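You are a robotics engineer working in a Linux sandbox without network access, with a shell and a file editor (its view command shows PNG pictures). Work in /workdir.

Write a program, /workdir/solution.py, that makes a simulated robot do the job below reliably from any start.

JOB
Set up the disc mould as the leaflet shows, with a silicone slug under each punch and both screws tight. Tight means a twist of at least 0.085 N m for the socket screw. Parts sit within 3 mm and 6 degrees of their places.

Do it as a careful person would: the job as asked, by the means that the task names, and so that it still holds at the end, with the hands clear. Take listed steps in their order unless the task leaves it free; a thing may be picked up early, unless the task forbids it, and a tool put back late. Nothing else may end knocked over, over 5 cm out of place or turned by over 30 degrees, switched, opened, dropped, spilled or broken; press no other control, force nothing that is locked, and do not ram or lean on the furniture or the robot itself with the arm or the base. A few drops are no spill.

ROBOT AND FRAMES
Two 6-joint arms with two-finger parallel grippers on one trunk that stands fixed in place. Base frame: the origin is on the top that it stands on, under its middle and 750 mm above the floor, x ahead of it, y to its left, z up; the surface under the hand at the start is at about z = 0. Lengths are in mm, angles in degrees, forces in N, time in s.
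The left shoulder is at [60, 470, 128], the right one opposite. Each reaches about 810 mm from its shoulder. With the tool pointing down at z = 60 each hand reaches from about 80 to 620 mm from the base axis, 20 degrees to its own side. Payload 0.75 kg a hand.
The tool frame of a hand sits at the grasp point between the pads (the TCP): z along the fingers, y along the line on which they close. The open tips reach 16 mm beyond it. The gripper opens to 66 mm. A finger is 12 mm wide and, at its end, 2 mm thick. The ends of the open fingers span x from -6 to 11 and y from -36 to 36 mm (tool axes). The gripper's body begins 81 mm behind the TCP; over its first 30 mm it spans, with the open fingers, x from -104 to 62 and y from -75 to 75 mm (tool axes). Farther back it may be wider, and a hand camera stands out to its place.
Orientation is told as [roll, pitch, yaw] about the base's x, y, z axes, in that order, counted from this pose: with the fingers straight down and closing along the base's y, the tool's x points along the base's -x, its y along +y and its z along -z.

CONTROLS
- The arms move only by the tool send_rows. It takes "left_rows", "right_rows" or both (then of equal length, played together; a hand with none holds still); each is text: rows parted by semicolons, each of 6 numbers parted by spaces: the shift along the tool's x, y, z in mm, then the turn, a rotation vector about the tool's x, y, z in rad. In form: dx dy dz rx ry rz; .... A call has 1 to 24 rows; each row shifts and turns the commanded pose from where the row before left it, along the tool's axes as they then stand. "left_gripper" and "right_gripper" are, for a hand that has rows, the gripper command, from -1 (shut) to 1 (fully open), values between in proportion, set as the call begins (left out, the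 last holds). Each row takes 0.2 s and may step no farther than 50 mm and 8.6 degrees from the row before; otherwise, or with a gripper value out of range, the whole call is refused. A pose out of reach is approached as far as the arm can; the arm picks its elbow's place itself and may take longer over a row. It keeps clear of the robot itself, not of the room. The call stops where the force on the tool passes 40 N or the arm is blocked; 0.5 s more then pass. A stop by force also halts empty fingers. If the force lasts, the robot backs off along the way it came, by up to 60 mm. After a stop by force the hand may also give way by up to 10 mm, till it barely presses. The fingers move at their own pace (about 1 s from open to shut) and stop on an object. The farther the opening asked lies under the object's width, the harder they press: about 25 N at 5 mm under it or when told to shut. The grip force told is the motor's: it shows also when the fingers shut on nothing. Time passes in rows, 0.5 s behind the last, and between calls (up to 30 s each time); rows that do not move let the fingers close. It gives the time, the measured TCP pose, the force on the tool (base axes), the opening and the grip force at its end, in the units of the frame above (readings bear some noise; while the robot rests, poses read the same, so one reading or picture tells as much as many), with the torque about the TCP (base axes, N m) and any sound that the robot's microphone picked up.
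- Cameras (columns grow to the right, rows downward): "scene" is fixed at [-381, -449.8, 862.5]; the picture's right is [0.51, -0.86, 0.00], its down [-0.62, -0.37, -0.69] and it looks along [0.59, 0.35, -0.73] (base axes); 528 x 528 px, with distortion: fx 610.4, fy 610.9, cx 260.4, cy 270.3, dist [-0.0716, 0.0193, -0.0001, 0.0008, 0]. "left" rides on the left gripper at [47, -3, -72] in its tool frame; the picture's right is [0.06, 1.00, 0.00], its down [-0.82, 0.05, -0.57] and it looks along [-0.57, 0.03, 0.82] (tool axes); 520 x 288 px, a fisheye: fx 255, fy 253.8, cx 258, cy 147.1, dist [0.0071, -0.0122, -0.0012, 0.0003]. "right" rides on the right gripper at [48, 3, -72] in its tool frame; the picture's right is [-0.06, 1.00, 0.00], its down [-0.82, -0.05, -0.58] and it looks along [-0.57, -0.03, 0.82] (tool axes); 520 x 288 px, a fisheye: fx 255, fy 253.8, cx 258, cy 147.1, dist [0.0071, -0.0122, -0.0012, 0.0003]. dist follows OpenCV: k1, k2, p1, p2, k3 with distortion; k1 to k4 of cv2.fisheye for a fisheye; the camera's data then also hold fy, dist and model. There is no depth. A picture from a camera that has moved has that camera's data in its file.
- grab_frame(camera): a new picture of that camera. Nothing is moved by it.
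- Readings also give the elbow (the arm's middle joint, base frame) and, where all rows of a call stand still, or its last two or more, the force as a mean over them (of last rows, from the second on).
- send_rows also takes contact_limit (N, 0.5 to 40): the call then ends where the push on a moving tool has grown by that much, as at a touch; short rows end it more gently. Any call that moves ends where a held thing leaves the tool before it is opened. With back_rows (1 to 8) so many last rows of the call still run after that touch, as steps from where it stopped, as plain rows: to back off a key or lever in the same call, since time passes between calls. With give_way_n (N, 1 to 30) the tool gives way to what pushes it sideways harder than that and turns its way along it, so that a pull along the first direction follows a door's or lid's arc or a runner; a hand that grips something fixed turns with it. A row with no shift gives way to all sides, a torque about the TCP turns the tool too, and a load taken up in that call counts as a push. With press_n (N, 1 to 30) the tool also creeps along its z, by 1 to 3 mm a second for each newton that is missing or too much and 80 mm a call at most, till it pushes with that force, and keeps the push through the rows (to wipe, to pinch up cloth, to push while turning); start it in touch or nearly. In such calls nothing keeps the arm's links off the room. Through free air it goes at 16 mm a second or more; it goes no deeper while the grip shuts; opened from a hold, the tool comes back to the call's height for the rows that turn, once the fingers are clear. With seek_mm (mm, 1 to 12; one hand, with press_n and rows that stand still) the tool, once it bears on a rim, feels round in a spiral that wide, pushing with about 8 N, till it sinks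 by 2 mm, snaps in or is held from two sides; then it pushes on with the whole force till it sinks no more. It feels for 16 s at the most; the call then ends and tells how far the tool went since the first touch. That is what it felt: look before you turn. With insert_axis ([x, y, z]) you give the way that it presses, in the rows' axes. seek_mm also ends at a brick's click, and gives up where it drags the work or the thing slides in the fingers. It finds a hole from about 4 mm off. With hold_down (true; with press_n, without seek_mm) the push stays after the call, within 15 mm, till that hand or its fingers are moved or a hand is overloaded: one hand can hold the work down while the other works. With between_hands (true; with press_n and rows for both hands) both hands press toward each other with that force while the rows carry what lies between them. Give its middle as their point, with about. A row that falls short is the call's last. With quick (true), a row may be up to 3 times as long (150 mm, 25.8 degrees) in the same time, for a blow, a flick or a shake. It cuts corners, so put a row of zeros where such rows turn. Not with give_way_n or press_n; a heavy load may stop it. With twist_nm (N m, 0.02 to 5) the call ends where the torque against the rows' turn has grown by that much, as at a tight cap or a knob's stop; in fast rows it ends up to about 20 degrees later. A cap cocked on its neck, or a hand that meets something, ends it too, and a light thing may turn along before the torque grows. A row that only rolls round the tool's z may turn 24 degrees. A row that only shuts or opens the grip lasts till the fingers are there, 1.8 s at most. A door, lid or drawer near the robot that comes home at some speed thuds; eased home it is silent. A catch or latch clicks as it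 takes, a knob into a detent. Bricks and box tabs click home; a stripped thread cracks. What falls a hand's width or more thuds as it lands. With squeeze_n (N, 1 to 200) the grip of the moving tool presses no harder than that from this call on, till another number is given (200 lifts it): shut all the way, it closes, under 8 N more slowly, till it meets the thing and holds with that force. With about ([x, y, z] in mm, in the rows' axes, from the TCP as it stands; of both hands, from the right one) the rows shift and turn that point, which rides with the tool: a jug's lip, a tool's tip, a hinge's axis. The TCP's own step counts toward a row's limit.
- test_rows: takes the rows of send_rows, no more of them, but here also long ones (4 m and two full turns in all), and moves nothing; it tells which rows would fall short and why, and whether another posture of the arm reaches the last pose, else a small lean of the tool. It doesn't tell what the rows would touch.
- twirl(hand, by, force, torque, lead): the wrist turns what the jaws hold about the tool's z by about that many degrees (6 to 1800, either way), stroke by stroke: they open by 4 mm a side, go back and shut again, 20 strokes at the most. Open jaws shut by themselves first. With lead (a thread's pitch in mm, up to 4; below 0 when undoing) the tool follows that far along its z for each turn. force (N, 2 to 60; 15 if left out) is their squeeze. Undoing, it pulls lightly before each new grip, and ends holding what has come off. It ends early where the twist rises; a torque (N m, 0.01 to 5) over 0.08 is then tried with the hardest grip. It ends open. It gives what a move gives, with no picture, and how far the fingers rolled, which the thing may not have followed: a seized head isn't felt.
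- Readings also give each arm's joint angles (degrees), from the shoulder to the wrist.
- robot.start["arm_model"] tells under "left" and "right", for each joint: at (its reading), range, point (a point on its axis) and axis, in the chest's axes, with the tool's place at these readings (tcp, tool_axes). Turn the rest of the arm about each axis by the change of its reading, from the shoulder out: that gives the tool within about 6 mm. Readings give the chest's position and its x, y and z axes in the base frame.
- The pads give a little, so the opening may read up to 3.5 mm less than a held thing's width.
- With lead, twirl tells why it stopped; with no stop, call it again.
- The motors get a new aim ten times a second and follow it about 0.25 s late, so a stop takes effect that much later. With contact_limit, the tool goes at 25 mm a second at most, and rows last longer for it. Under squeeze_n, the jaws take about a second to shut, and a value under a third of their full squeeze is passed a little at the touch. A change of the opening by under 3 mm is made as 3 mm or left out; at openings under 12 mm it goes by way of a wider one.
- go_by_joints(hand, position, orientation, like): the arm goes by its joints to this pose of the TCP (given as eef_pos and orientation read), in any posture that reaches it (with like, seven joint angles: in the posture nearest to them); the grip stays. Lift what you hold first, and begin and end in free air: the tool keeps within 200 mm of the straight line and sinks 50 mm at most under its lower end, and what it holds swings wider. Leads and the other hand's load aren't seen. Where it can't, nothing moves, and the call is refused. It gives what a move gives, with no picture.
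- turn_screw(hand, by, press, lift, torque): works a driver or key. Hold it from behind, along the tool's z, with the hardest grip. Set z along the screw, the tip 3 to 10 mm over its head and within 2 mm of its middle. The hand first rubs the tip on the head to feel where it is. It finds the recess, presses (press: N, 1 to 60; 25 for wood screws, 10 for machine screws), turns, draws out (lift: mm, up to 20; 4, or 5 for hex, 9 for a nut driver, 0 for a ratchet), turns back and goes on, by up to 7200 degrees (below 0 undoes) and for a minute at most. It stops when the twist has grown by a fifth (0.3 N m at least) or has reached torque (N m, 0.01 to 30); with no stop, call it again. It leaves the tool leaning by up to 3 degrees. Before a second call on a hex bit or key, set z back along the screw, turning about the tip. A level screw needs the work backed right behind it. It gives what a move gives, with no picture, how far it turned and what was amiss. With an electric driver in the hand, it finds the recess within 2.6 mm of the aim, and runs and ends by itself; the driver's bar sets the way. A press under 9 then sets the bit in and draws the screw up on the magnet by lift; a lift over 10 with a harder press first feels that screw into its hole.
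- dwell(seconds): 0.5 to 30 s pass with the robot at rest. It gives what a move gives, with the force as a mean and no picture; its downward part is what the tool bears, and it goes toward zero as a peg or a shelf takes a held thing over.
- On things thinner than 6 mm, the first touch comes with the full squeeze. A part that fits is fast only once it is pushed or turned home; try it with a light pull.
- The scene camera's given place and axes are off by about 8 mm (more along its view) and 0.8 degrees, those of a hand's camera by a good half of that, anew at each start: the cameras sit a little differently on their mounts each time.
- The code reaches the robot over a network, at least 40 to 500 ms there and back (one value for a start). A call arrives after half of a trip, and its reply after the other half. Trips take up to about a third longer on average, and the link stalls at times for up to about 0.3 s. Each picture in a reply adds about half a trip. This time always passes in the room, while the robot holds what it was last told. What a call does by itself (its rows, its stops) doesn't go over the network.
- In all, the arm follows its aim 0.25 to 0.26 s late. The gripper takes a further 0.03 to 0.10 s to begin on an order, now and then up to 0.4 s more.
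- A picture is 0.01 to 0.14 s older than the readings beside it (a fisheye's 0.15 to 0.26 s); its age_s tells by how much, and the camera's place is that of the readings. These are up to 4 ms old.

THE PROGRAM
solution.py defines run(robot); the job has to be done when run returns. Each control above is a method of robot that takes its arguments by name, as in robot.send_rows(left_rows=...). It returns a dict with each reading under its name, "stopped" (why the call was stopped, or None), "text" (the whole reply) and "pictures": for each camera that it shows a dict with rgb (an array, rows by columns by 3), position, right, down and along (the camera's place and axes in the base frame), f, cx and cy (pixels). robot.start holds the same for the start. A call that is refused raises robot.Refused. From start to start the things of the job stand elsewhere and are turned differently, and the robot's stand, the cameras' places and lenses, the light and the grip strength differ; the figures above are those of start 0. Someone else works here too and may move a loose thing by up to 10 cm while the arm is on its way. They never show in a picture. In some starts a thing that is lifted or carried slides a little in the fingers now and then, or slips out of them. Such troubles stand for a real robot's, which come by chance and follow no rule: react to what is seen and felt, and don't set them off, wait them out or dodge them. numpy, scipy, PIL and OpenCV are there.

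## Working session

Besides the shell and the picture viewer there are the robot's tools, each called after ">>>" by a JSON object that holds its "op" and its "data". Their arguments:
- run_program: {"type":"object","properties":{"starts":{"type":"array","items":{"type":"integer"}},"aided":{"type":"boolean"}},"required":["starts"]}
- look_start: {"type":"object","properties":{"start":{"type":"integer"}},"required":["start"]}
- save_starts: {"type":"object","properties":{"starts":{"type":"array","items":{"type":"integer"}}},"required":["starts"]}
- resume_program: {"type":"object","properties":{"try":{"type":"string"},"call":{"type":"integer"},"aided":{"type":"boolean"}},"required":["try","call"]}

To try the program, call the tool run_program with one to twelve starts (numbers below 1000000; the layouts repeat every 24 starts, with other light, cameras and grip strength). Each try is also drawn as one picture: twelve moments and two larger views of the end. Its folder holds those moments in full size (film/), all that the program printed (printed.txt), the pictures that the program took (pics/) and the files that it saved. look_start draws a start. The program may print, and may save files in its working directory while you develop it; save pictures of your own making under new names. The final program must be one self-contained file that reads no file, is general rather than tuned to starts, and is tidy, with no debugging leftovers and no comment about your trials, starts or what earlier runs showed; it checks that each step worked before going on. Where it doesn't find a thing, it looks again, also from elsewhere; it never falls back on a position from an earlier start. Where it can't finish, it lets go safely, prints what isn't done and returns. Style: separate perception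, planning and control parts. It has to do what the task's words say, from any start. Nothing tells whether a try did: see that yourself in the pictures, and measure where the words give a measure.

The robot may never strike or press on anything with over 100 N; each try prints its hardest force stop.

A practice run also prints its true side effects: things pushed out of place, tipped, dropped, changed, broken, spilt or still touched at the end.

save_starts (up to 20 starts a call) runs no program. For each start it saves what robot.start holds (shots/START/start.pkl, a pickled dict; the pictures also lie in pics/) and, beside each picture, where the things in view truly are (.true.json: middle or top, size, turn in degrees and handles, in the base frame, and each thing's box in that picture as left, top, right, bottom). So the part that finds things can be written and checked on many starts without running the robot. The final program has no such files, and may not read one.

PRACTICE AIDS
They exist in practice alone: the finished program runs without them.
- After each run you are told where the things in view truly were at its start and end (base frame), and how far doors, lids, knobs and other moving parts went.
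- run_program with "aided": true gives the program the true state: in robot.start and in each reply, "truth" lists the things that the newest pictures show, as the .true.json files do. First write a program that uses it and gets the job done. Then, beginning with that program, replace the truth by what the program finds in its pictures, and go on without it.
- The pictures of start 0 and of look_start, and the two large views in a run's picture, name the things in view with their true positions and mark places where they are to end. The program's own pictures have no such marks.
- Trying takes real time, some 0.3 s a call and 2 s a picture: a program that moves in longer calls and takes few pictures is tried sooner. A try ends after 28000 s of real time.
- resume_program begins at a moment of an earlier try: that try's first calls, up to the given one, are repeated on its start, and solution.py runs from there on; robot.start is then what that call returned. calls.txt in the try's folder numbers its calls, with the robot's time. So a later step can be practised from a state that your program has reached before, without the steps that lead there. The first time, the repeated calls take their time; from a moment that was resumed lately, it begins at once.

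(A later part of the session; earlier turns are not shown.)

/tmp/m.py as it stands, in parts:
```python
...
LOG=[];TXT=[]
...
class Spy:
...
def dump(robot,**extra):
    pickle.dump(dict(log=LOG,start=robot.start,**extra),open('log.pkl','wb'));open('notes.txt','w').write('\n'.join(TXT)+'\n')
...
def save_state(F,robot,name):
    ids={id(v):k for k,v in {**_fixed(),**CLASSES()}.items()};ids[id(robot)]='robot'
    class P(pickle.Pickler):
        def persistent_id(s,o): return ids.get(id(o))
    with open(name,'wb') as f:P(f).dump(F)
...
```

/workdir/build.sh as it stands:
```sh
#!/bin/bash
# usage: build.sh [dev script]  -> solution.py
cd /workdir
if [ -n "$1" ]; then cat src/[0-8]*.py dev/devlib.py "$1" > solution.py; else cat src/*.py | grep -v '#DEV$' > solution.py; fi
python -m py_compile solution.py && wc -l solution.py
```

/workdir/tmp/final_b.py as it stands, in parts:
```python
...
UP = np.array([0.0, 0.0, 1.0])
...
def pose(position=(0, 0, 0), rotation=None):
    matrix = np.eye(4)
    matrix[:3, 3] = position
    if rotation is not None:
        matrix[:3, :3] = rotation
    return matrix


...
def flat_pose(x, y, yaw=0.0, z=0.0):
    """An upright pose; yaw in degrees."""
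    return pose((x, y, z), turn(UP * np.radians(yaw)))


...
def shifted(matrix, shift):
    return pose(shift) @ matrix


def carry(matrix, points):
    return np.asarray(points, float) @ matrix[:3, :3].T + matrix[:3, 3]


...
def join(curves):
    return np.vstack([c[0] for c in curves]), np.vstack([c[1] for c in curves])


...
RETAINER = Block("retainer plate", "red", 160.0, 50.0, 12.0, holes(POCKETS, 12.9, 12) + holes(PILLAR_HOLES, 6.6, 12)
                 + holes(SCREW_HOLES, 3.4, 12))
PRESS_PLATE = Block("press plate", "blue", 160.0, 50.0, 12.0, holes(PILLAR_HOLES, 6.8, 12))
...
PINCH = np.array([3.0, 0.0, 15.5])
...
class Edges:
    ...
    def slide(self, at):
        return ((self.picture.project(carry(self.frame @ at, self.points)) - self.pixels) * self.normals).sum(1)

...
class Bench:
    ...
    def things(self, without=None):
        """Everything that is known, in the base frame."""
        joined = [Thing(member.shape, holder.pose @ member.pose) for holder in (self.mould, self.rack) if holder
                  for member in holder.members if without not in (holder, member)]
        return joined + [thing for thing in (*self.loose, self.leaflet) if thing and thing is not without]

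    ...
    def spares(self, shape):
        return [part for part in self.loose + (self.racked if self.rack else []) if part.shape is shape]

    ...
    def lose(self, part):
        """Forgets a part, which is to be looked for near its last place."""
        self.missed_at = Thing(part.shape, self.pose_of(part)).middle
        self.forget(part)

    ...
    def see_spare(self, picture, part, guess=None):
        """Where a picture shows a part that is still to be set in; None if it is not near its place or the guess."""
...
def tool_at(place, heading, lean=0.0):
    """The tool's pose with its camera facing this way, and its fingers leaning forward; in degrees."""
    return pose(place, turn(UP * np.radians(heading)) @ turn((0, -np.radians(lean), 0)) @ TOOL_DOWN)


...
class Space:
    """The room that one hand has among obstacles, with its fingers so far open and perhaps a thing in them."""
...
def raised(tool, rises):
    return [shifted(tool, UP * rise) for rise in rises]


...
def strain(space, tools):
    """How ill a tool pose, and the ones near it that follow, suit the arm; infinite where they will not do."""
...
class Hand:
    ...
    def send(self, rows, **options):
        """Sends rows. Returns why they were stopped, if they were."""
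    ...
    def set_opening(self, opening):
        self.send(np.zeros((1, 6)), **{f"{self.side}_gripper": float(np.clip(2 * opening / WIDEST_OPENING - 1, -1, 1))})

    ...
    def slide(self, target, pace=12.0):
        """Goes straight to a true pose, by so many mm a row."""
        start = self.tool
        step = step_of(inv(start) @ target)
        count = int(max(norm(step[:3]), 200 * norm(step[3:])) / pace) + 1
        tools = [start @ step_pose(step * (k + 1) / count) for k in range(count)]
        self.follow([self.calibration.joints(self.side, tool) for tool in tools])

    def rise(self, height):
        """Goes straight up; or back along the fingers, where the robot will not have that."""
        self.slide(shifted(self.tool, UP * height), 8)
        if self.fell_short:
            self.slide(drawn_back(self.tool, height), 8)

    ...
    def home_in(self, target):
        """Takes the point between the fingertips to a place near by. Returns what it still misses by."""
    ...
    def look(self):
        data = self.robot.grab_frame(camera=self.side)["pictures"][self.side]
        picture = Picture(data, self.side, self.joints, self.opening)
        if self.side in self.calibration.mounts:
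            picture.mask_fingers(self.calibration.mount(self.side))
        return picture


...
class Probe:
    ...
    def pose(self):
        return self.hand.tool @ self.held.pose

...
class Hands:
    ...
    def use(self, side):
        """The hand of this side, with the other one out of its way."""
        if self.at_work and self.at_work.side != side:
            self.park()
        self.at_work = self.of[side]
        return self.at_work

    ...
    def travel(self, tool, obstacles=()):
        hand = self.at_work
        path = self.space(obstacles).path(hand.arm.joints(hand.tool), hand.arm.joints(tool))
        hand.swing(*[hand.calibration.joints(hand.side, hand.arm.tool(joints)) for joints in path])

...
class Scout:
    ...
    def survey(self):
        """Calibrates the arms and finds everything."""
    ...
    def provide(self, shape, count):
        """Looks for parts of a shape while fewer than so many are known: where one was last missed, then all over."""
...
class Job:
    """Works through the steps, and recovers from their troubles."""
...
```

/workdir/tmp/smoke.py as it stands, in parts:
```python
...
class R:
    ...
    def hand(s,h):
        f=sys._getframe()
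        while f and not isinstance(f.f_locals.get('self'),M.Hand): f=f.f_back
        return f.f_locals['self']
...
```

>>> {"op": "run_program", "data": {"starts": [89,90,91,92,93,94,95,96,97,98,99,100]}}

```text
start 89: the program ran to its end; ended at 1719 s after 1366 calls; force stops 0; side effects: none; picture: runs/044_start89/film.png
truly, at the start (base frame, mm): mould bolster middle [179.0, -46.0, 14.0], turned -68.0 degrees; cavity insert middle [77.0, 105.0, 20.0], turned -96.0 degrees; silicone slug middle [180.0, -187.0, 6.0], turned -82.0 degrees; brass punch middle [72.0, -250.0, 14.0], turned -91.0 degrees; cavity insert middle [18.0, 143.0, 20.0], turned -76.0 degrees; silicone slug middle [115.0, -242.0, 6.0], turned -63.0 degrees; brass punch middle [138.0, -182.0, 14.0], turned -74.0 degrees; cavity insert middle [12.0, 262.0, 20.0], turned -111.0 degrees; silicone slug middle [109.0, -301.0, 6.0], turned -113.0 degrees; brass punch middle [155.0, -287.0, 14.0], turned -88.0 degrees; retainer plate middle [168.0, 206.0, 6.0], turned -109.0 degrees; press plate middle [276.0, 190.0, 6.0], turned -92.0 degrees; guide pillar middle [285.0, -285.0, 44.0], turned -96.0 degrees; guide pillar middle [279.0, -334.0, 44.0], turned -96.0 degrees; stem thermometer middle [273.0, -392.0, 28.0], turned -96.0 degrees; socket screw middle [294.0, -195.0, 26.0], turned -96.0 degrees
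truly, at the end (base frame, mm): mould bolster middle [179.0, -46.0, 14.0], turned -68.0 degrees; retainer plate middle [174.0, -34.0, 34.0], turned -69.0 degrees; press plate middle [175.0, -35.0, 74.0], turned -69.0 degrees; guide pillar middle [162.0, 34.0, 50.0], turned -59.0 degrees; guide pillar middle [188.0, -102.0, 50.0], turned -43.0 degrees; stem thermometer middle [212.0, -128.0, 34.0], turned -32.0 degrees; socket screw middle [137.0, 24.0, 33.0], turned -87.0 degrees; pin holder middle [284.0, -295.0, 13.0], turned -96.0 degrees; key rest middle [3.0, -286.0, 8.0], turned -71.0 degrees; leaflet middle [475.0, -88.0, 133.0], turned -80.0 degrees; hex key middle [-4.0, -267.0, 19.0], turned -71.0 degrees
The mould is set up.

start 90: the program ran to its end; ended at 1593 s after 1205 calls; force stops 0; side effects: none; picture: runs/044_start90/film.png
truly, at the start (base frame, mm): mould bolster middle [164.0, 2.0, 14.0], turned -77.0 degrees; cavity insert middle [53.0, 135.0, 20.0], turned -109.0 degrees; silicone slug middle [137.0, -148.0, 6.0], turned -93.0 degrees; brass punch middle [78.0, -52.0, 14.0], turned -99.0 degrees; cavity insert middle [0.0, 231.0, 20.0], turned -119.0 degrees; silicone slug middle [137.0, -195.0, 6.0], turned -120.0 degrees; brass punch middle [43.0, -216.0, 14.0], turned -94.0 degrees; cavity insert middle [-57.0, 239.0, 20.0], turned -94.0 degrees; silicone slug middle [180.0, -324.0, 6.0], turned -98.0 degrees; brass punch middle [79.0, -314.0, 14.0], turned -93.0 degrees; retainer plate middle [80.0, 268.0, 6.0], turned -95.0 degrees; press plate middle [211.0, 266.0, 6.0], turned -106.0 degrees; guide pillar middle [243.0, -263.0, 44.0], turned -92.0 degrees; guide pillar middle [241.0, -313.0, 44.0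], turned -92.0 degrees; stem thermometer middle [240.0, -371.0, 28.0], turned -92.0 degrees; socket screw middle [246.0, -173.0, 26.0], turned -92.0 degrees
truly, at the end (base frame, mm): mould bolster middle [165.0, 2.0, 14.0], turned -77.0 degrees; retainer plate middle [161.0, 13.0, 34.0], turned -77.0 degrees; press plate middle [161.0, 14.0, 74.0], turned -77.0 degrees; guide pillar middle [159.0, 82.0, 50.0], turned -76.0 degrees; guide pillar middle [164.0, -56.0, 50.0], turned -65.0 degrees; stem thermometer middle [185.0, -84.0, 34.0], turned -65.0 degrees; pin holder middle [243.0, -273.0, 13.0], turned -92.0 degrees; leaflet middle [409.0, 132.0, 133.0], turned -92.0 degrees; stock carton middle [497.0, 461.0, 50.0], turned -93.0 degrees; key rest middle [-37.0, -199.0, 8.0], turned -108.0 degrees; hex key middle [-31.0, -180.0, 19.0], turned -108.0 degrees
The mould is set up.

start 91: the program ran to its end; ended at 1437 s after 1165 calls; force stops 0; side effects: none; picture: runs/044_start91/film.png
truly, at the start (base frame, mm): mould bolster middle [161.0, -43.0, 14.0], turned -74.0 degrees; cavity insert middle [-3.0, 111.0, 20.0], turned -126.0 degrees; silicone slug middle [271.0, -154.0, 6.0], turned -58.0 degrees; brass punch middle [136.0, -179.0, 14.0], turned -110.0 degrees; cavity insert middle [64.0, 136.0, 20.0], turned -81.0 degrees; silicone slug middle [186.0, -173.0, 6.0], turned -92.0 degrees; brass punch middle [74.0, -285.0, 14.0], turned -57.0 degrees; cavity insert middle [71.0, 256.0, 20.0], turned -117.0 degrees; silicone slug middle [152.0, -359.0, 6.0], turned -108.0 degrees; brass punch middle [77.0, -342.0, 14.0], turned -74.0 degrees; retainer plate middle [160.0, 186.0, 6.0], turned -72.0 degrees; press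 plate middle [349.0, 59.0, 6.0], turned -90.0 degrees; guide pillar middle [285.0, -323.0, 44.0], turned -78.0 degrees; guide pillar middle [296.0, -372.0, 44.0], turned -78.0 degrees; stem thermometer middle [307.0, -429.0, 28.0], turned -78.0 degrees; socket screw middle [267.0, -235.0, 26.0], turned -78.0 degrees
truly, at the end (base frame, mm): mould bolster middle [161.0, -43.0, 14.0], turned -74.0 degrees; retainer plate middle [158.0, -32.0, 34.0], turned -74.0 degrees; press plate middle [158.0, -32.0, 74.0], turned -74.0 degrees; guide pillar middle [152.0, 38.0, 50.0], turned -76.0 degrees; guide pillar middle [163.0, -100.0, 50.0], turned -31.0 degrees; stem thermometer middle [185.0, -128.0, 34.0], turned 13.0 degrees; pin holder middle [287.0, -333.0, 13.0], turned -78.0 degrees; stock carton middle [547.0, 411.0, 50.0], turned -93.0 degrees; key rest middle [10.0, -185.0, 8.0], turned -112.0 degrees; hex key middle [17.0, -166.0, 19.0], turned -112.0 degrees; leaflet middle [498.0, 46.0, 133.0], turned -93.0 degrees
The mould is set up.

start 92: the program ran to its end; ended at 1709 s after 1149 calls; force stops 0; side effects: none; picture: runs/044_start92/film.png
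truly, at the start (base frame, mm): mould bolster middle [191.0, -20.0, 14.0], turned -66.0 degrees; cavity insert middle [27.0, 81.0, 20.0], turned -69.0 degrees; silicone slug middle [149.0, -156.0, 6.0], turned -124.0 degrees; brass punch middle [119.0, -217.0, 14.0], turned -94.0 degrees; cavity insert middle [-2.0, 184.0, 20.0], turned -114.0 degrees; silicone slug middle [169.0, -264.0, 6.0], turned -95.0 degrees; brass punch middle [45.0, -286.0, 14.0], turned -78.0 degrees; cavity insert middle [-21.0, 240.0, 20.0], turned -87.0 degrees; silicone slug middle [173.0, -360.0, 6.0], turned -59.0 degrees; brass punch middle [90.0, -263.0, 14.0], turned -97.0 degrees; retainer plate middle [131.0, 230.0, 6.0], turned -86.0 degrees; press plate middle [279.0, 207.0, 6.0], turned -80.0 degrees; guide pillar middle [282.0, -307.0, 44.0], turned -102.0 degrees; guide pillar middle [271.0, -356.0, 44.0], turned -102.0 degrees; stem thermometer middle [259.0, -413.0, 28.0], turned -102.0 degrees; socket screw middle [301.0, -219.0, 26.0], turned -102.0 degrees
truly, at the end (base frame, mm): mould bolster middle [191.0, -20.0, 14.0], turned -66.0 degrees; retainer plate middle [186.0, -10.0, 34.0], turned -66.0 degrees; press plate middle [186.0, -10.0, 74.0], turned -66.0 degrees; guide pillar middle [170.0, 58.0, 50.0], turned -63.0 degrees; guide pillar middle [202.0, -76.0, 50.0], turned -40.0 degrees; stem thermometer middle [227.0, -100.0, 34.0], turned -19.0 degrees; socket screw middle [147.0, 48.0, 33.0], turned -139.0 degrees; pin holder middle [279.0, -317.0, 13.0], turned -102.0 degrees; leaflet middle [464.0, -118.0, 133.0], turned -89.0 degrees; key rest middle [38.0, -194.0, 8.0], turned -65.0 degrees; hex key middle [30.0, -175.0, 19.0], turned -65.0 degrees
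The mould is set up.

start 93: the program ran to its end; ended at 2065 s after 1425 calls; force stops 0; side effects: none; picture: runs/044_start93/film.png
truly, at the start (base frame, mm): mould bolster middle [165.0, 15.0, 14.0], turned -63.0 degrees; cavity insert middle [53.0, 69.0, 20.0], turned -68.0 degrees; silicone slug middle [330.0, -107.0, 6.0], turned -63.0 degrees; brass punch middle [29.0, -80.0, 14.0], turned -53.0 degrees; cavity insert middle [40.0, 211.0, 20.0], turned -66.0 degrees; silicone slug middle [161.0, -269.0, 6.0], turned -105.0 degrees; brass punch middle [35.0, -182.0, 14.0], turned -65.0 degrees; cavity insert middle [-7.0, 318.0, 20.0], turned -53.0 degrees; silicone slug middle [183.0, -158.0, 6.0], turned -58.0 degrees; brass punch middle [94.0, -175.0, 14.0], turned -114.0 degrees; retainer plate middle [152.0, 227.0, 6.0], turned -85.0 degrees; press plate middle [256.0, 264.0, 6.0], turned -80.0 degrees; guide pillar middle [295.0, -255.0, 44.0], turned -104.0 degrees; guide pillar middle [282.0, -304.0, 44.0], turned -104.0 degrees; stem thermometer middle [268.0, -360.0, 28.0], turned -104.0 degrees; socket screw middle [317.0, -168.0, 26.0], turned -104.0 degrees
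truly, at the end (base frame, mm): mould bolster middle [166.0, 13.0, 14.0], turned -64.0 degrees; retainer plate middle [160.0, 24.0, 34.0], turned -64.0 degrees; press plate middle [160.0, 24.0, 74.0], turned -64.0 degrees; guide pillar middle [142.0, 91.0, 50.0], turned -60.0 degrees; guide pillar middle [179.0, -42.0, 50.0], turned -49.0 degrees; stem thermometer middle [205.0, -65.0, 34.0], turned -49.0 degrees; socket screw middle [119.0, 80.0, 33.0], turned -87.0 degrees; pin holder middle [292.0, -265.0, 13.0], turned -104.0 degrees; hex key middle [69.0, -268.0, 19.0], turned -107.0 degrees; key rest middle [64.0, -287.0, 8.0], turned -107.0 degrees; leaflet middle [467.0, -16.0, 133.0], turned -89.0 degrees
The mould is set up.

start 94: the program ran to its end; ended at 1494 s after 1249 calls; force stops 0; side effects: none; picture: runs/044_start94/film.png
truly, at the start (base frame, mm): mould bolster middle [155.0, -55.0, 14.0], turned -115.0 degrees; cavity insert middle [80.0, 103.0, 20.0], turned -56.0 degrees; silicone slug middle [247.0, -195.0, 6.0], turned -78.0 degrees; brass punch middle [47.0, -137.0, 14.0], turned -117.0 degrees; cavity insert middle [9.0, 187.0, 20.0], turned -114.0 degrees; silicone slug middle [251.0, -295.0, 6.0], turned -52.0 degrees; brass punch middle [146.0, -249.0, 14.0], turned -111.0 degrees; cavity insert middle [14.0, 277.0, 20.0], turned -119.0 degrees; silicone slug middle [195.0, -382.0, 6.0], turned -83.0 degrees; brass punch middle [146.0, -347.0, 14.0], turned -58.0 degrees; retainer plate middle [150.0, 147.0, 6.0], turned -93.0 degrees; press plate middle [315.0, 110.0, 6.0], turned -81.0 degrees; guide pillar middle [320.0, -290.0, 44.0], turned -85.0 degrees; guide pillar middle [325.0, -340.0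, 44.0], turned -85.0 degrees; stem thermometer middle [331.0, -398.0, 28.0], turned -85.0 degrees; socket screw middle [312.0, -201.0, 26.0], turned -85.0 degrees
truly, at the end (base frame, mm): mould bolster middle [156.0, -56.0, 14.0], turned -116.0 degrees; cavity insert middle [146.0, -78.0, 30.0], turned -96.0 degrees; retainer plate middle [162.0, -46.0, 34.0], turned -115.0 degrees; press plate middle [162.0, -45.0, 74.0], turned -115.0 degrees; guide pillar middle [202.0, 10.0, 50.0], turned -95.0 degrees; guide pillar middle [120.0, -101.0, 50.0], turned -59.0 degrees; stem thermometer middle [117.0, -136.0, 34.0], turned -35.0 degrees; socket screw middle [143.0, -112.0, 33.0], turned -89.0 degrees; pin holder middle [321.0, -300.0, 13.0], turned -85.0 degrees; key rest middle [29.0, -299.0, 8.0], turned -86.0 degrees; hex key middle [28.0, -279.0, 19.0], turned -86.0 degrees; stock carton middle [547.0, 411.0, 50.0], turned -93.0 degrees; leaflet middle [498.0, 33.0, 133.0], turned -86.0 degrees
The mould is set up.

start 95: the program ran to its end; ended at 1969 s after 1441 calls; force stops 0; side effects: none; picture: runs/044_start95/film.png
truly, at the start (base frame, mm): mould bolster middle [208.0, -33.0, 14.0], turned -88.0 degrees; cavity insert middle [18.0, 98.0, 20.0], turned -65.0 degrees; silicone slug middle [159.0, -245.0, 6.0], turned -114.0 degrees; brass punch middle [118.0, -168.0, 14.0], turned -95.0 degrees; cavity insert middle [115.0, 62.0, 20.0], turned -119.0 degrees; silicone slug middle [204.0, -210.0, 6.0], turned -71.0 degrees; brass punch middle [2.0, -283.0, 14.0], turned -109.0 degrees; cavity insert middle [68.0, 301.0, 20.0], turned -85.0 degrees; silicone slug middle [164.0, -367.0, 6.0], turned -69.0 degrees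; brass punch middle [141.0, -322.0, 14.0], turned -123.0 degrees; retainer plate middle [162.0, 195.0, 6.0], turned -85.0 degrees; press plate middle [303.0, 137.0, 6.0], turned -90.0 degrees; guide pillar middle [272.0, -294.0, 44.0], turned -83.0 degrees; guide pillar middle [278.0, -344.0, 44.0], turned -83.0 degrees; stem thermometer middle [285.0, -401.0, 28.0], turned -83.0 degrees; socket screw middle [262.0, -205.0, 26.0], turned -83.0 degrees
truly, at the end (base frame, mm): mould bolster middle [209.0, -33.0, 14.0], turned -88.0 degrees; cavity insert middle [207.0, 15.0, 30.0], turned -77.0 degrees; cavity insert middle [209.0, -21.0, 30.0], turned -89.0 degrees; cavity insert middle [209.0, -58.0, 30.0], turned -68.0 degrees; retainer plate middle [208.0, -22.0, 34.0], turned -89.0 degrees; press plate middle [209.0, -21.0, 74.0], turned -88.0 degrees; guide pillar middle [219.0, 47.0, 50.0], turned -69.0 degrees; guide pillar middle [197.0, -90.0, 50.0], turned -36.0 degrees; stem thermometer middle [212.0, -120.0, 34.0], turned -7.0 degrees; pin holder middle [273.0, -304.0, 13.0], turned -83.0 degrees; key rest middle [68.0, -284.0, 8.0], turned -78.0 degrees; hex key middle [64.0, -265.0, 19.0], turned -78.0 degrees; stock carton middle [547.0, 411.0, 50.0], turned -93.0 degrees; leaflet middle [486.0, 38.0, 133.0], turned -101.0 degrees
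The mould is set up.

start 96: the program ran to its end; ended at 1487 s after 1148 calls; force stops 0; side effects: none; picture: runs/044_start96/film.png
truly, at the start (base frame, mm): mould bolster middle [206.0, -31.0, 14.0], turned -53.0 degrees; cavity insert middle [71.0, 120.0, 20.0], turned -108.0 degrees; silicone slug middle [161.0, -240.0, 6.0], turned -119.0 degrees; brass punch middle [105.0, -194.0, 14.0], turned -66.0 degrees; cavity insert middle [74.0, 179.0, 20.0], turned -60.0 degrees; silicone slug middle [193.0, -302.0, 6.0], turned -57.0 degrees; brass punch middle [99.0, -280.0, 14.0], turned -79.0 degrees; cavity insert middle [108.0, 298.0, 20.0], turned -103.0 degrees; silicone slug middle [179.0, -339.0, 6.0], turned -87.0 degrees; brass punch middle [178.0, -400.0, 14.0], turned -81.0 degrees; retainer plate middle [176.0, 216.0, 6.0], turned -89.0 degrees; press plate middle [280.0, 218.0, 6.0], turned -115.0 degrees; guide pillar middle [257.0, -312.0, 44.0], turned -88.0 degrees; guide pillar middle [259.0, -362.0, 44.0], turned -88.0 degrees; stem thermometer middle [262.0, -420.0, 28.0], turned -88.0 degrees; socket screw middle [253.0, -222.0, 26.0], turned -88.0 degrees
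truly, at the end (base frame, mm): mould bolster middle [206.0, -31.0, 14.0], turned -53.0 degrees; cavity insert middle [220.0, -51.0, 30.0], turned -86.0 degrees; cavity insert middle [199.0, -22.0, 30.0], turned -41.0 degrees; cavity insert middle [177.0, 7.0, 30.0], turned -95.0 degrees; retainer plate middle [198.0, -22.0, 34.0], turned -53.0 degrees; press plate middle [198.0, -22.0, 74.0], turned -53.0 degrees; guide pillar middle [168.0, 40.0, 50.0], turned -37.0 degrees; guide pillar middle [229.0, -84.0, 50.0], turned -42.0 degrees; stem thermometer middle [259.0, -101.0, 34.0], turned 23.0 degrees; socket screw middle [147.0, 25.0, 33.0], turned -69.0 degrees; pin holder middle [257.0, -322.0, 13.0], turned -88.0 degrees; leaflet middle [440.0, -162.0, 133.0], turned -97.0 degrees; key rest middle [30.0, -193.0, 8.0], turned -83.0 degrees; stock carton middle [547.0, 411.0, 50.0], turned -93.0 degrees; hex key middle [28.0, -173.0, 19.0], turned -83.0 degrees
The mould is set up.

start 97: the program ran to its end; ended at 3630 s after 2328 calls; force stops 0; side effects: none; picture: runs/044_start97/film.png
truly, at the start (base frame, mm): mould bolster middle [148.0, -19.0, 14.0], turned -93.0 degrees; cavity insert middle [8.0, 84.0, 20.0], turned -85.0 degrees; silicone slug middle [157.0, -190.0, 6.0], turned -99.0 degrees; brass punch middle [65.0, -106.0, 14.0], turned -105.0 degrees; cavity insert middle [-27.0, 186.0, 20.0], turned -94.0 degrees; silicone slug middle [218.0, -118.0, 6.0], turned -94.0 degrees; brass punch middle [92.0, -222.0, 14.0], turned -58.0 degrees; cavity insert middle [72.0, 352.0, 20.0], turned -115.0 degrees; silicone slug middle [146.0, -276.0, 6.0], turned -98.0 degrees; brass punch middle [78.0, -315.0,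 14.0], turned -102.0 degrees; retainer plate middle [86.0, 232.0, 6.0], turned -106.0 degrees; press plate middle [195.0, 223.0, 6.0], turned -107.0 degrees; guide pillar middle [221.0, -258.0, 44.0], turned -94.0 degrees; guide pillar middle [217.0, -308.0, 44.0], turned -94.0 degrees; stem thermometer middle [213.0, -366.0, 28.0], turned -94.0 degrees; socket screw middle [227.0, -169.0, 26.0], turned -94.0 degrees
truly, at the end (base frame, mm): mould bolster middle [151.0, -23.0, 14.0], turned -94.0 degrees; retainer plate middle [152.0, -10.0, 34.0], turned -94.0 degrees; press plate middle [152.0, -11.0, 74.0], turned -94.0 degrees; guide pillar middle [169.0, 56.0, 50.0], turned -119.0 degrees; guide pillar middle [134.0, -78.0, 50.0], turned -77.0 degrees; stem thermometer middle [145.0, -111.0, 34.0], turned -98.0 degrees; pin holder middle [220.0, -268.0, 13.0], turned -94.0 degrees; leaflet middle [384.0, 117.0, 133.0], turned -91.0 degrees; stock carton middle [497.0, 461.0, 50.0], turned -93.0 degrees; key rest middle [-10.0, -215.0, 8.0], turned -110.0 degrees; hex key middle [-3.0, -196.0, 19.0], turned -110.0 degrees
The mould is set up.

start 98: the program ran to its end; ended at 1668 s after 1210 calls; force stops 0; side effects: none; picture: runs/044_start98/film.png
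truly, at the start (base frame, mm): mould bolster middle [136.0, -58.0, 14.0], turned -81.0 degrees; cavity insert middle [29.0, 103.0, 20.0], turned -113.0 degrees; silicone slug middle [322.0, -91.0, 6.0], turned -83.0 degrees; brass punch middle [132.0, -233.0, 14.0], turned -115.0 degrees; cavity insert middle [60.0, 173.0, 20.0], turned -102.0 degrees; silicone slug middle [193.0, -267.0, 6.0], turned -107.0 degrees; brass punch middle [151.0, -295.0, 14.0], turned -96.0 degrees; cavity insert middle [3.0, 203.0, 20.0], turned -97.0 degrees; silicone slug middle [178.0, -344.0, 6.0], turned -75.0 degrees; brass punch middle [104.0, -317.0, 14.0], turned -90.0 degrees; retainer plate middle [156.0, 231.0, 6.0], turned -65.0 degrees; press plate middle [285.0, 152.0, 6.0], turned -86.0 degrees; guide pillar middle [296.0, -321.0, 44.0], turned -77.0 degrees; guide pillar middle [308.0, -370.0, 44.0], turned -77.0 degrees; stem thermometer middle [321.0, -426.0, 28.0], turned -77.0 degrees; socket screw middle [275.0, -234.0, 26.0], turned -77.0 degrees
truly, at the end (base frame, mm): mould bolster middle [136.0, -57.0, 14.0], turned -81.0 degrees; retainer plate middle [134.0, -46.0, 34.0], turned -81.0 degrees; press plate middle [135.0, -45.0, 74.0], turned -81.0 degrees; guide pillar middle [137.0, 24.0, 50.0], turned -70.0 degrees; guide pillar middle [132.0, -115.0, 50.0], turned -25.0 degrees; stem thermometer middle [150.0, -144.0, 34.0], turned 7.0 degrees; socket screw middle [158.0, -111.0, 33.0], turned -89.0 degrees; pin holder middle [299.0, -331.0, 13.0], turned -77.0 degrees; key rest middle [29.0, -247.0, 8.0], turned -57.0 degrees; hex key middle [18.0, -230.0, 19.0], turned -57.0 degrees; stock carton middle [547.0, 411.0, 50.0], turned -93.0 degrees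; leaflet middle [495.0, 7.0, 133.0], turned -87.0 degrees
The mould is set up.

start 99: the program crashed; ended at 1364 s after 1060 calls; force stops 0; side effects: none; picture: runs/044_start99/film.png
truly, at the start (base frame, mm): mould bolster middle [152.0, -58.0, 14.0], turned -79.0 degrees; cavity insert middle [29.0, 114.0, 20.0], turned -80.0 degrees; silicone slug middle [193.0, -191.0, 6.0], turned -109.0 degrees; brass punch middle [22.0, -127.0, 14.0], turned -117.0 degrees; cavity insert middle [4.0, 195.0, 20.0], turned -90.0 degrees; silicone slug middle [167.0, -276.0, 6.0], turned -101.0 degrees; brass punch middle [142.0, -230.0, 14.0], turned -95.0 degrees; cavity insert middle [34.0, 284.0, 20.0], turned -109.0 degrees; silicone slug middle [276.0, -374.0, 6.0], turned -81.0 degrees; brass punch middle [116.0, -322.0, 14.0], turned -86.0 degrees; retainer plate middle [128.0, 193.0, 6.0], turned -105.0 degrees; press plate middle [272.0, 227.0, 6.0], turned -119.0 degrees; guide pillar middle [263.0, -197.0, 44.0], turned -98.0 degrees; guide pillar middle [257.0, -247.0, 44.0], turned -98.0 degrees; stem thermometer middle [249.0, -305.0, 28.0], turned -98.0 degrees; socket screw middle [275.0, -108.0, 26.0], turned -98.0 degrees
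truly, at the end (base frame, mm): 
Traceback (most recent call last):
  File "solution.py", line 3028, in run
    job.work()
    ~~~~~~~~^^
  File "solution.py", line 2999, in work
    self.recover(step, trouble)
    ~~~~~~~~~~~~^^^^^^^^^^^^^^^
  File "solution.py", line 2987, in recover
    self.fitter.shove(part)
    ~~~~~~~~~~~~~~~~~^^^^^^
  File "solution.py", line 2793, in shove
    side, first, last = plan_shove(bench, part, self.random)
                        ~~~~~~~~~~^^^^^^^^^^^^^^^^^^^^^^^^^^
  File "solution.py", line 1982, in plan_shove
    lines = [(random.uniform(0, 8) - min(gaps_to(things, ends[1:])[0], 40), ends) for ends in shoves_at(part)
                                                                                              ~~~~~~~~~^^^^^^
  File "solution.py", line 1972, in shoves_at
    frame = flat_pose(*point[:2], yaw + way + slant, max(point[2] - shape.radius, 0) + 2.5)
                                                                    ^^^^^^^^^^^^
AttributeError: 'Block' object has no attribute 'radius'

start 100: the program ran to its end; ended at 1885 s after 1401 calls; force stops 0; side effects: none; picture: runs/044_start100/film.png
truly, at the start (base frame, mm): mould bolster middle [190.0, -39.0, 14.0], turned -77.0 degrees; cavity insert middle [-5.0, 119.0, 20.0], turned -94.0 degrees; silicone slug middle [154.0, -258.0, 6.0], turned -85.0 degrees; brass punch middle [95.0, -199.0, 14.0], turned -80.0 degrees; cavity insert middle [61.0, 94.0, 20.0], turned -80.0 degrees; silicone slug middle [94.0, -247.0, 6.0], turned -107.0 degrees; brass punch middle [108.0, -292.0, 14.0], turned -63.0 degrees; cavity insert middle [-5.0, 166.0, 20.0], turned -90.0 degrees; silicone slug middle [204.0, -313.0, 6.0], turned -122.0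 degrees; brass punch middle [125.0, -354.0, 14.0], turned -83.0 degrees; retainer plate middle [136.0, 227.0, 6.0], turned -96.0 degrees; press plate middle [238.0, 187.0, 6.0], turned -110.0 degrees; guide pillar middle [301.0, -296.0, 44.0], turned -87.0 degrees; guide pillar middle [304.0, -345.0, 44.0], turned -87.0 degrees; stem thermometer middle [307.0, -403.0, 28.0], turned -87.0 degrees; socket screw middle [296.0, -206.0, 26.0], turned -87.0 degrees
truly, at the end (base frame, mm): mould bolster middle [191.0, -38.0, 14.0], turned -77.0 degrees; retainer plate middle [188.0, -26.0, 34.0], turned -76.0 degrees; press plate middle [188.0, -26.0, 74.0], turned -77.0 degrees; guide pillar middle [185.0, 42.0, 50.0], turned -73.0 degrees; guide pillar middle [191.0, -96.0, 50.0], turned -44.0 degrees; stem thermometer middle [211.0, -123.0, 34.0], turned 2.0 degrees; pin holder middle [302.0, -306.0, 13.0], turned -87.0 degrees; key rest middle [13.0, -220.0, 8.0], turned -61.0 degrees; hex key middle [3.0, -203.0, 19.0], turned -61.0 degrees; stock carton middle [547.0, 411.0, 50.0], turned -93.0 degrees; leaflet middle [465.0, 84.0, 133.0], turned -81.0 degrees
The mould is set up.
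```

View /workdir/runs/044_start99/film.png

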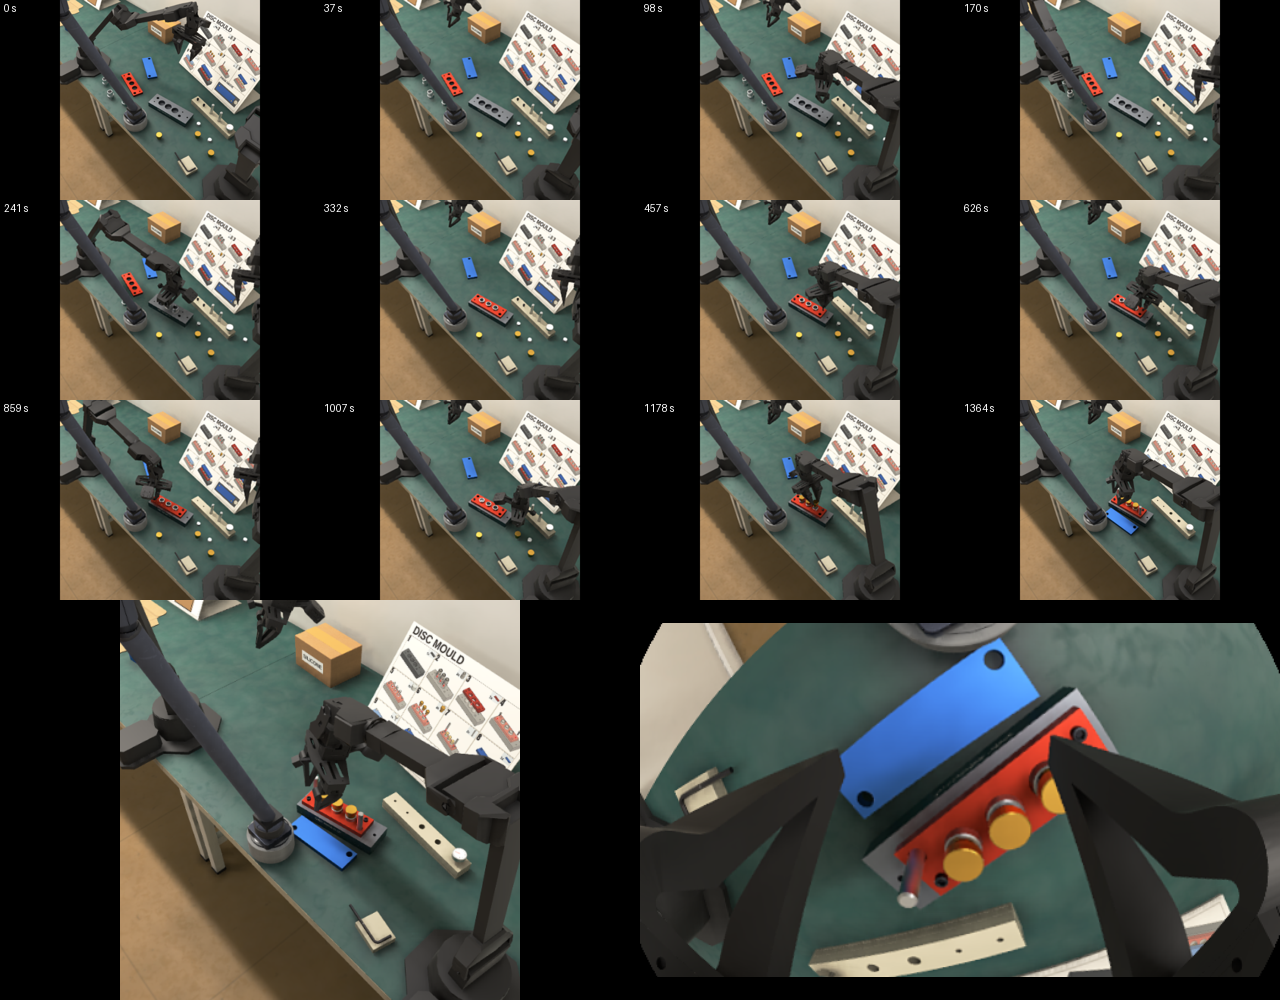

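```bash
cd /workdir; ls runs/044_start99 runs/044_start99/film; ls runs/044_start99/pics | tail -12; tail -5 runs/044_start99/calls.txt
```

```text
runs/044_start99:
calls.txt
film
film.png
pics
printed.txt
solution.py

runs/044_start99/film:
00_0s.png
01_37s.png
02_98s.png
03_170s.png
04_241s.png
05_332s.png
06_457s.png
07_626s.png
08_859s.png
09_1007s.png
10_1178s.png
11_1364s.png
977_right.json
977_right.png
980_right.json
980_right.png
983_right.json
983_right.png
987_right.json
987_right.png
989_right.json
989_right.png
997_right.json
997_right.png
1056 1347.1 s send_rows
1057 1347.9 s send_rows
1058 1348.0 s grab_frame
1059 1361.8 s send_rows
1060 1363.5 s send_rows
```

```bash
cd /workdir && python - <<'E'
import glob,re,cv2,numpy as np
P=sorted(glob.glob('runs/044_start99/pics/*.png'),key=lambda p:int(re.findall(r'/(\d+)_',p)[-1]))
P=P[-16:];ims=[]
for p in P:
    im=cv2.resize(cv2.imread(p),(390,216));cv2.putText(im,p.split('/')[-1][:-4],(4,16),0,0.55,(0,255,255),2);ims.append(im)
cv2.imwrite('tmp/v.png',np.vstack([np.hstack(ims[i:i+4]) for i in range(0,16,4)]))
E
sed -n 1005,1060p runs/044_start99/calls.txt | tr '\n' ';'
```

```text
1005 1279.1 s send_rows;1006 1279.9 s send_rows;1007 1280.7 s send_rows;1008 1281.5 s send_rows;1009 1282.3 s send_rows;1010 1283.1 s send_rows;1011 1283.9 s send_rows;1012 1284.7 s send_rows;1013 1285.5 s send_rows;1014 1286.3 s send_rows;1015 1287.1 s send_rows;1016 1288.1 s send_rows;1017 1290.3 s send_rows;1018 1290.4 s grab_frame;1019 1291.6 s go_by_joints;1020 1294.4 s send_rows;1021 1295.8 s send_rows;1022 1296.6 s go_by_joints;1023 1300.2 s send_rows;1024 1300.3 s grab_frame;1025 1301.7 s send_rows;1026 1301.8 s grab_frame;1027 1303.4 s send_rows;1028 1304.2 s send_rows;1029 1305.0 s send_rows;1030 1305.8 s send_rows;1031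 1306.6 s send_rows;1032 1307.4 s send_rows;1033 1308.9 s send_rows;1034 1310.9 s send_rows;1035 1311.0 s grab_frame;1036 1312.2 s go_by_joints;1037 1316.3 s send_rows;1038 1317.1 s send_rows;1039 1318.1 s send_rows;1040 1319.3 s send_rows;1041 1320.1 s go_by_joints;1042 1324.3 s send_rows;1043 1325.2 s go_by_joints;1044 1326.6 s send_rows;1045 1328.0 s send_rows;1046 1328.8 s go_by_joints;1047 1332.0 s send_rows;1048 1332.1 s grab_frame;1049 1333.0 s go_by_joints;1050 1335.8 s send_rows;1051 1335.9 s grab_frame;1052 1336.7 s go_by_joints;1053 1340.7 s send_rows;1054 1340.8 s grab_frame;1055 1341.7 s go_by_joints;1056 1347.1 s send_rows;1057 1347.9 s send_rows;1058 1348.0 s grab_frame;1059 1361.8 s send_rows;1060 1363.5 s send_rows;
```

View /workdir/tmp/v.png

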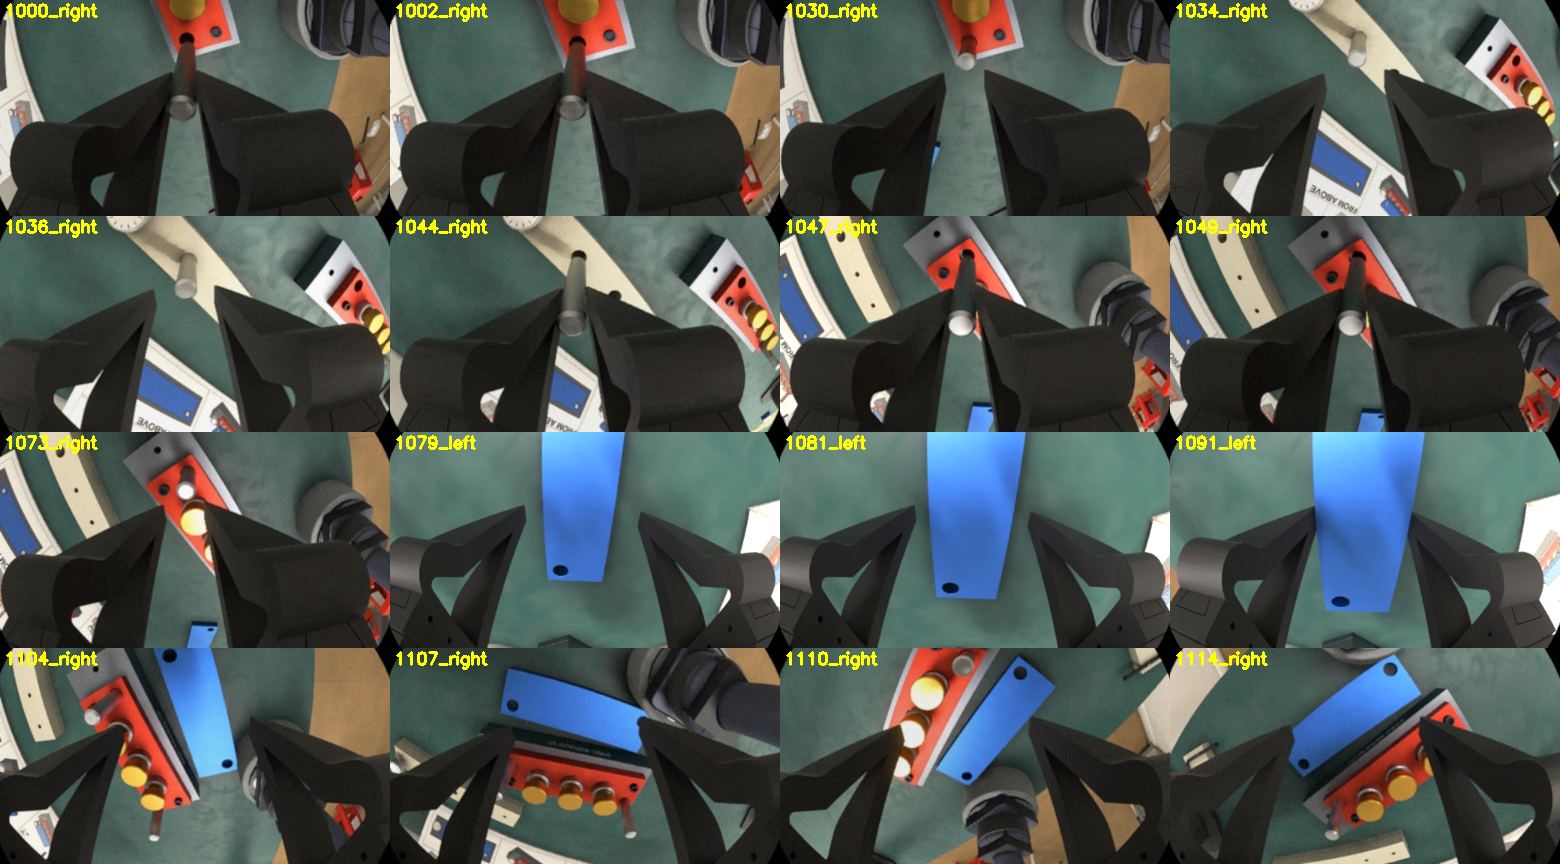

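```bash
cd /workdir && cat > dev/e28.py <<'E'
# experiment: drag a plate by friction; hang it from one end
def checkpoint(job,step,trouble): pass
def finish(job,robot): dump(robot)
def tr(hand,name):
    hand.look();t=[t for t in LOG[-1]['truth'] if t['name']==name]
    return t and ' '.join(map(str,(t[0]['centre'],'yaw',t[0]['yaw'],'tilt',t[0]['tilt'])))
def run(robot):
    import traceback
    robot=Spy(robot);job=Job(robot);b=job.bench;H=job.hands
    try:
        job.scout.survey();save_state(job,robot,'state1.pkl');print('call',robot.n)
        for sh,name in((PRESS_PLATE,'press plate'),(RETAINER,'retainer plate')):
            part=b.spares(sh)[0];hand=H.use('left');sp=Space('left',b.things(without=part),0)
            def best(f,opts): return min(opts,key=lambda o:strain(sp,f(o)))
            for depth,d in((3,25),(7,-25)):
                p=carry(part.pose,(0,0,12));v=part.pose[:3,0]*d
                hd=best(lambda h:[tool_at(p+UP*20,h)],range(0,360,20));T=tool_at(p,hd)@pose(-PINCH)
                hand.set_opening(26);H.travel(shifted(T,UP*40));print(name,'before',tr(hand,name));hand.set_opening(0)
                hand.slide(shifted(T,-UP*depth+part.pose[:3,1]*18),6);f=hand.force;hand.slide(shifted(T,v-UP*depth+part.pose[:3,1]*18),3);f2=hand.force;hand.rise(40);hand.set_opening(26)
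                print(' drag',depth,v[:2].round(),f,f2,tr(hand,name))
            seen=b.see_spare(hand.look(),part)
            if seen is None:
                b.lose(part);job.scout.provide(sh,1);part=b.spares(sh)[0];seen=part.pose;hand=H.use('left')
            sp=Space('left',b.things(without=part),66)
            def f(o):
                T=seen@flat_pose(0,0,o[0])@tool_at(np.array([-68,0,3.5]),o[1])@pose(-PINCH);return raised(T,(0,40,100,170))
            o=best(f,[(e,h) for e in(0,180) for h in(0,180)]);T=f(o)[0]
            for sq in(200,16,9):
                hand.set_opening(66);H.travel(shifted(T,UP*40));hand.slide(T,6);hand.home_in(carry(T,PINCH))
                hand.send(np.zeros((1,6)),left_gripper=-1,squeeze_n=sq);hand.send(np.zeros((3,6)))
                hand.rise(60);print(' sq',sq,hand.squeeze,hand.opening,tr(hand,name))
                if sq==9:
                    hand.rise(110);print('   high',hand.opening,hand.force,tr(hand,name));break
                hand.slide(T,5);hand.send(np.zeros((1,6)),left_gripper=1,squeeze_n=200);hand.rise(40)
            hand.slide(shifted(hand.tool,(seen@flat_pose(0,0,o[0]))[:3,0]*-10-UP*10),5);hand.slide(T,5);hand.send(np.zeros((1,6)),left_gripper=1,squeeze_n=200);hand.rise(40);print(' end',tr(hand,name))
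    except Exception: print(traceback.format_exc()[-600:])
    finally: finish(job,robot)
E
./build.sh dev/e28.py
```

```text
3136 solution.py
```

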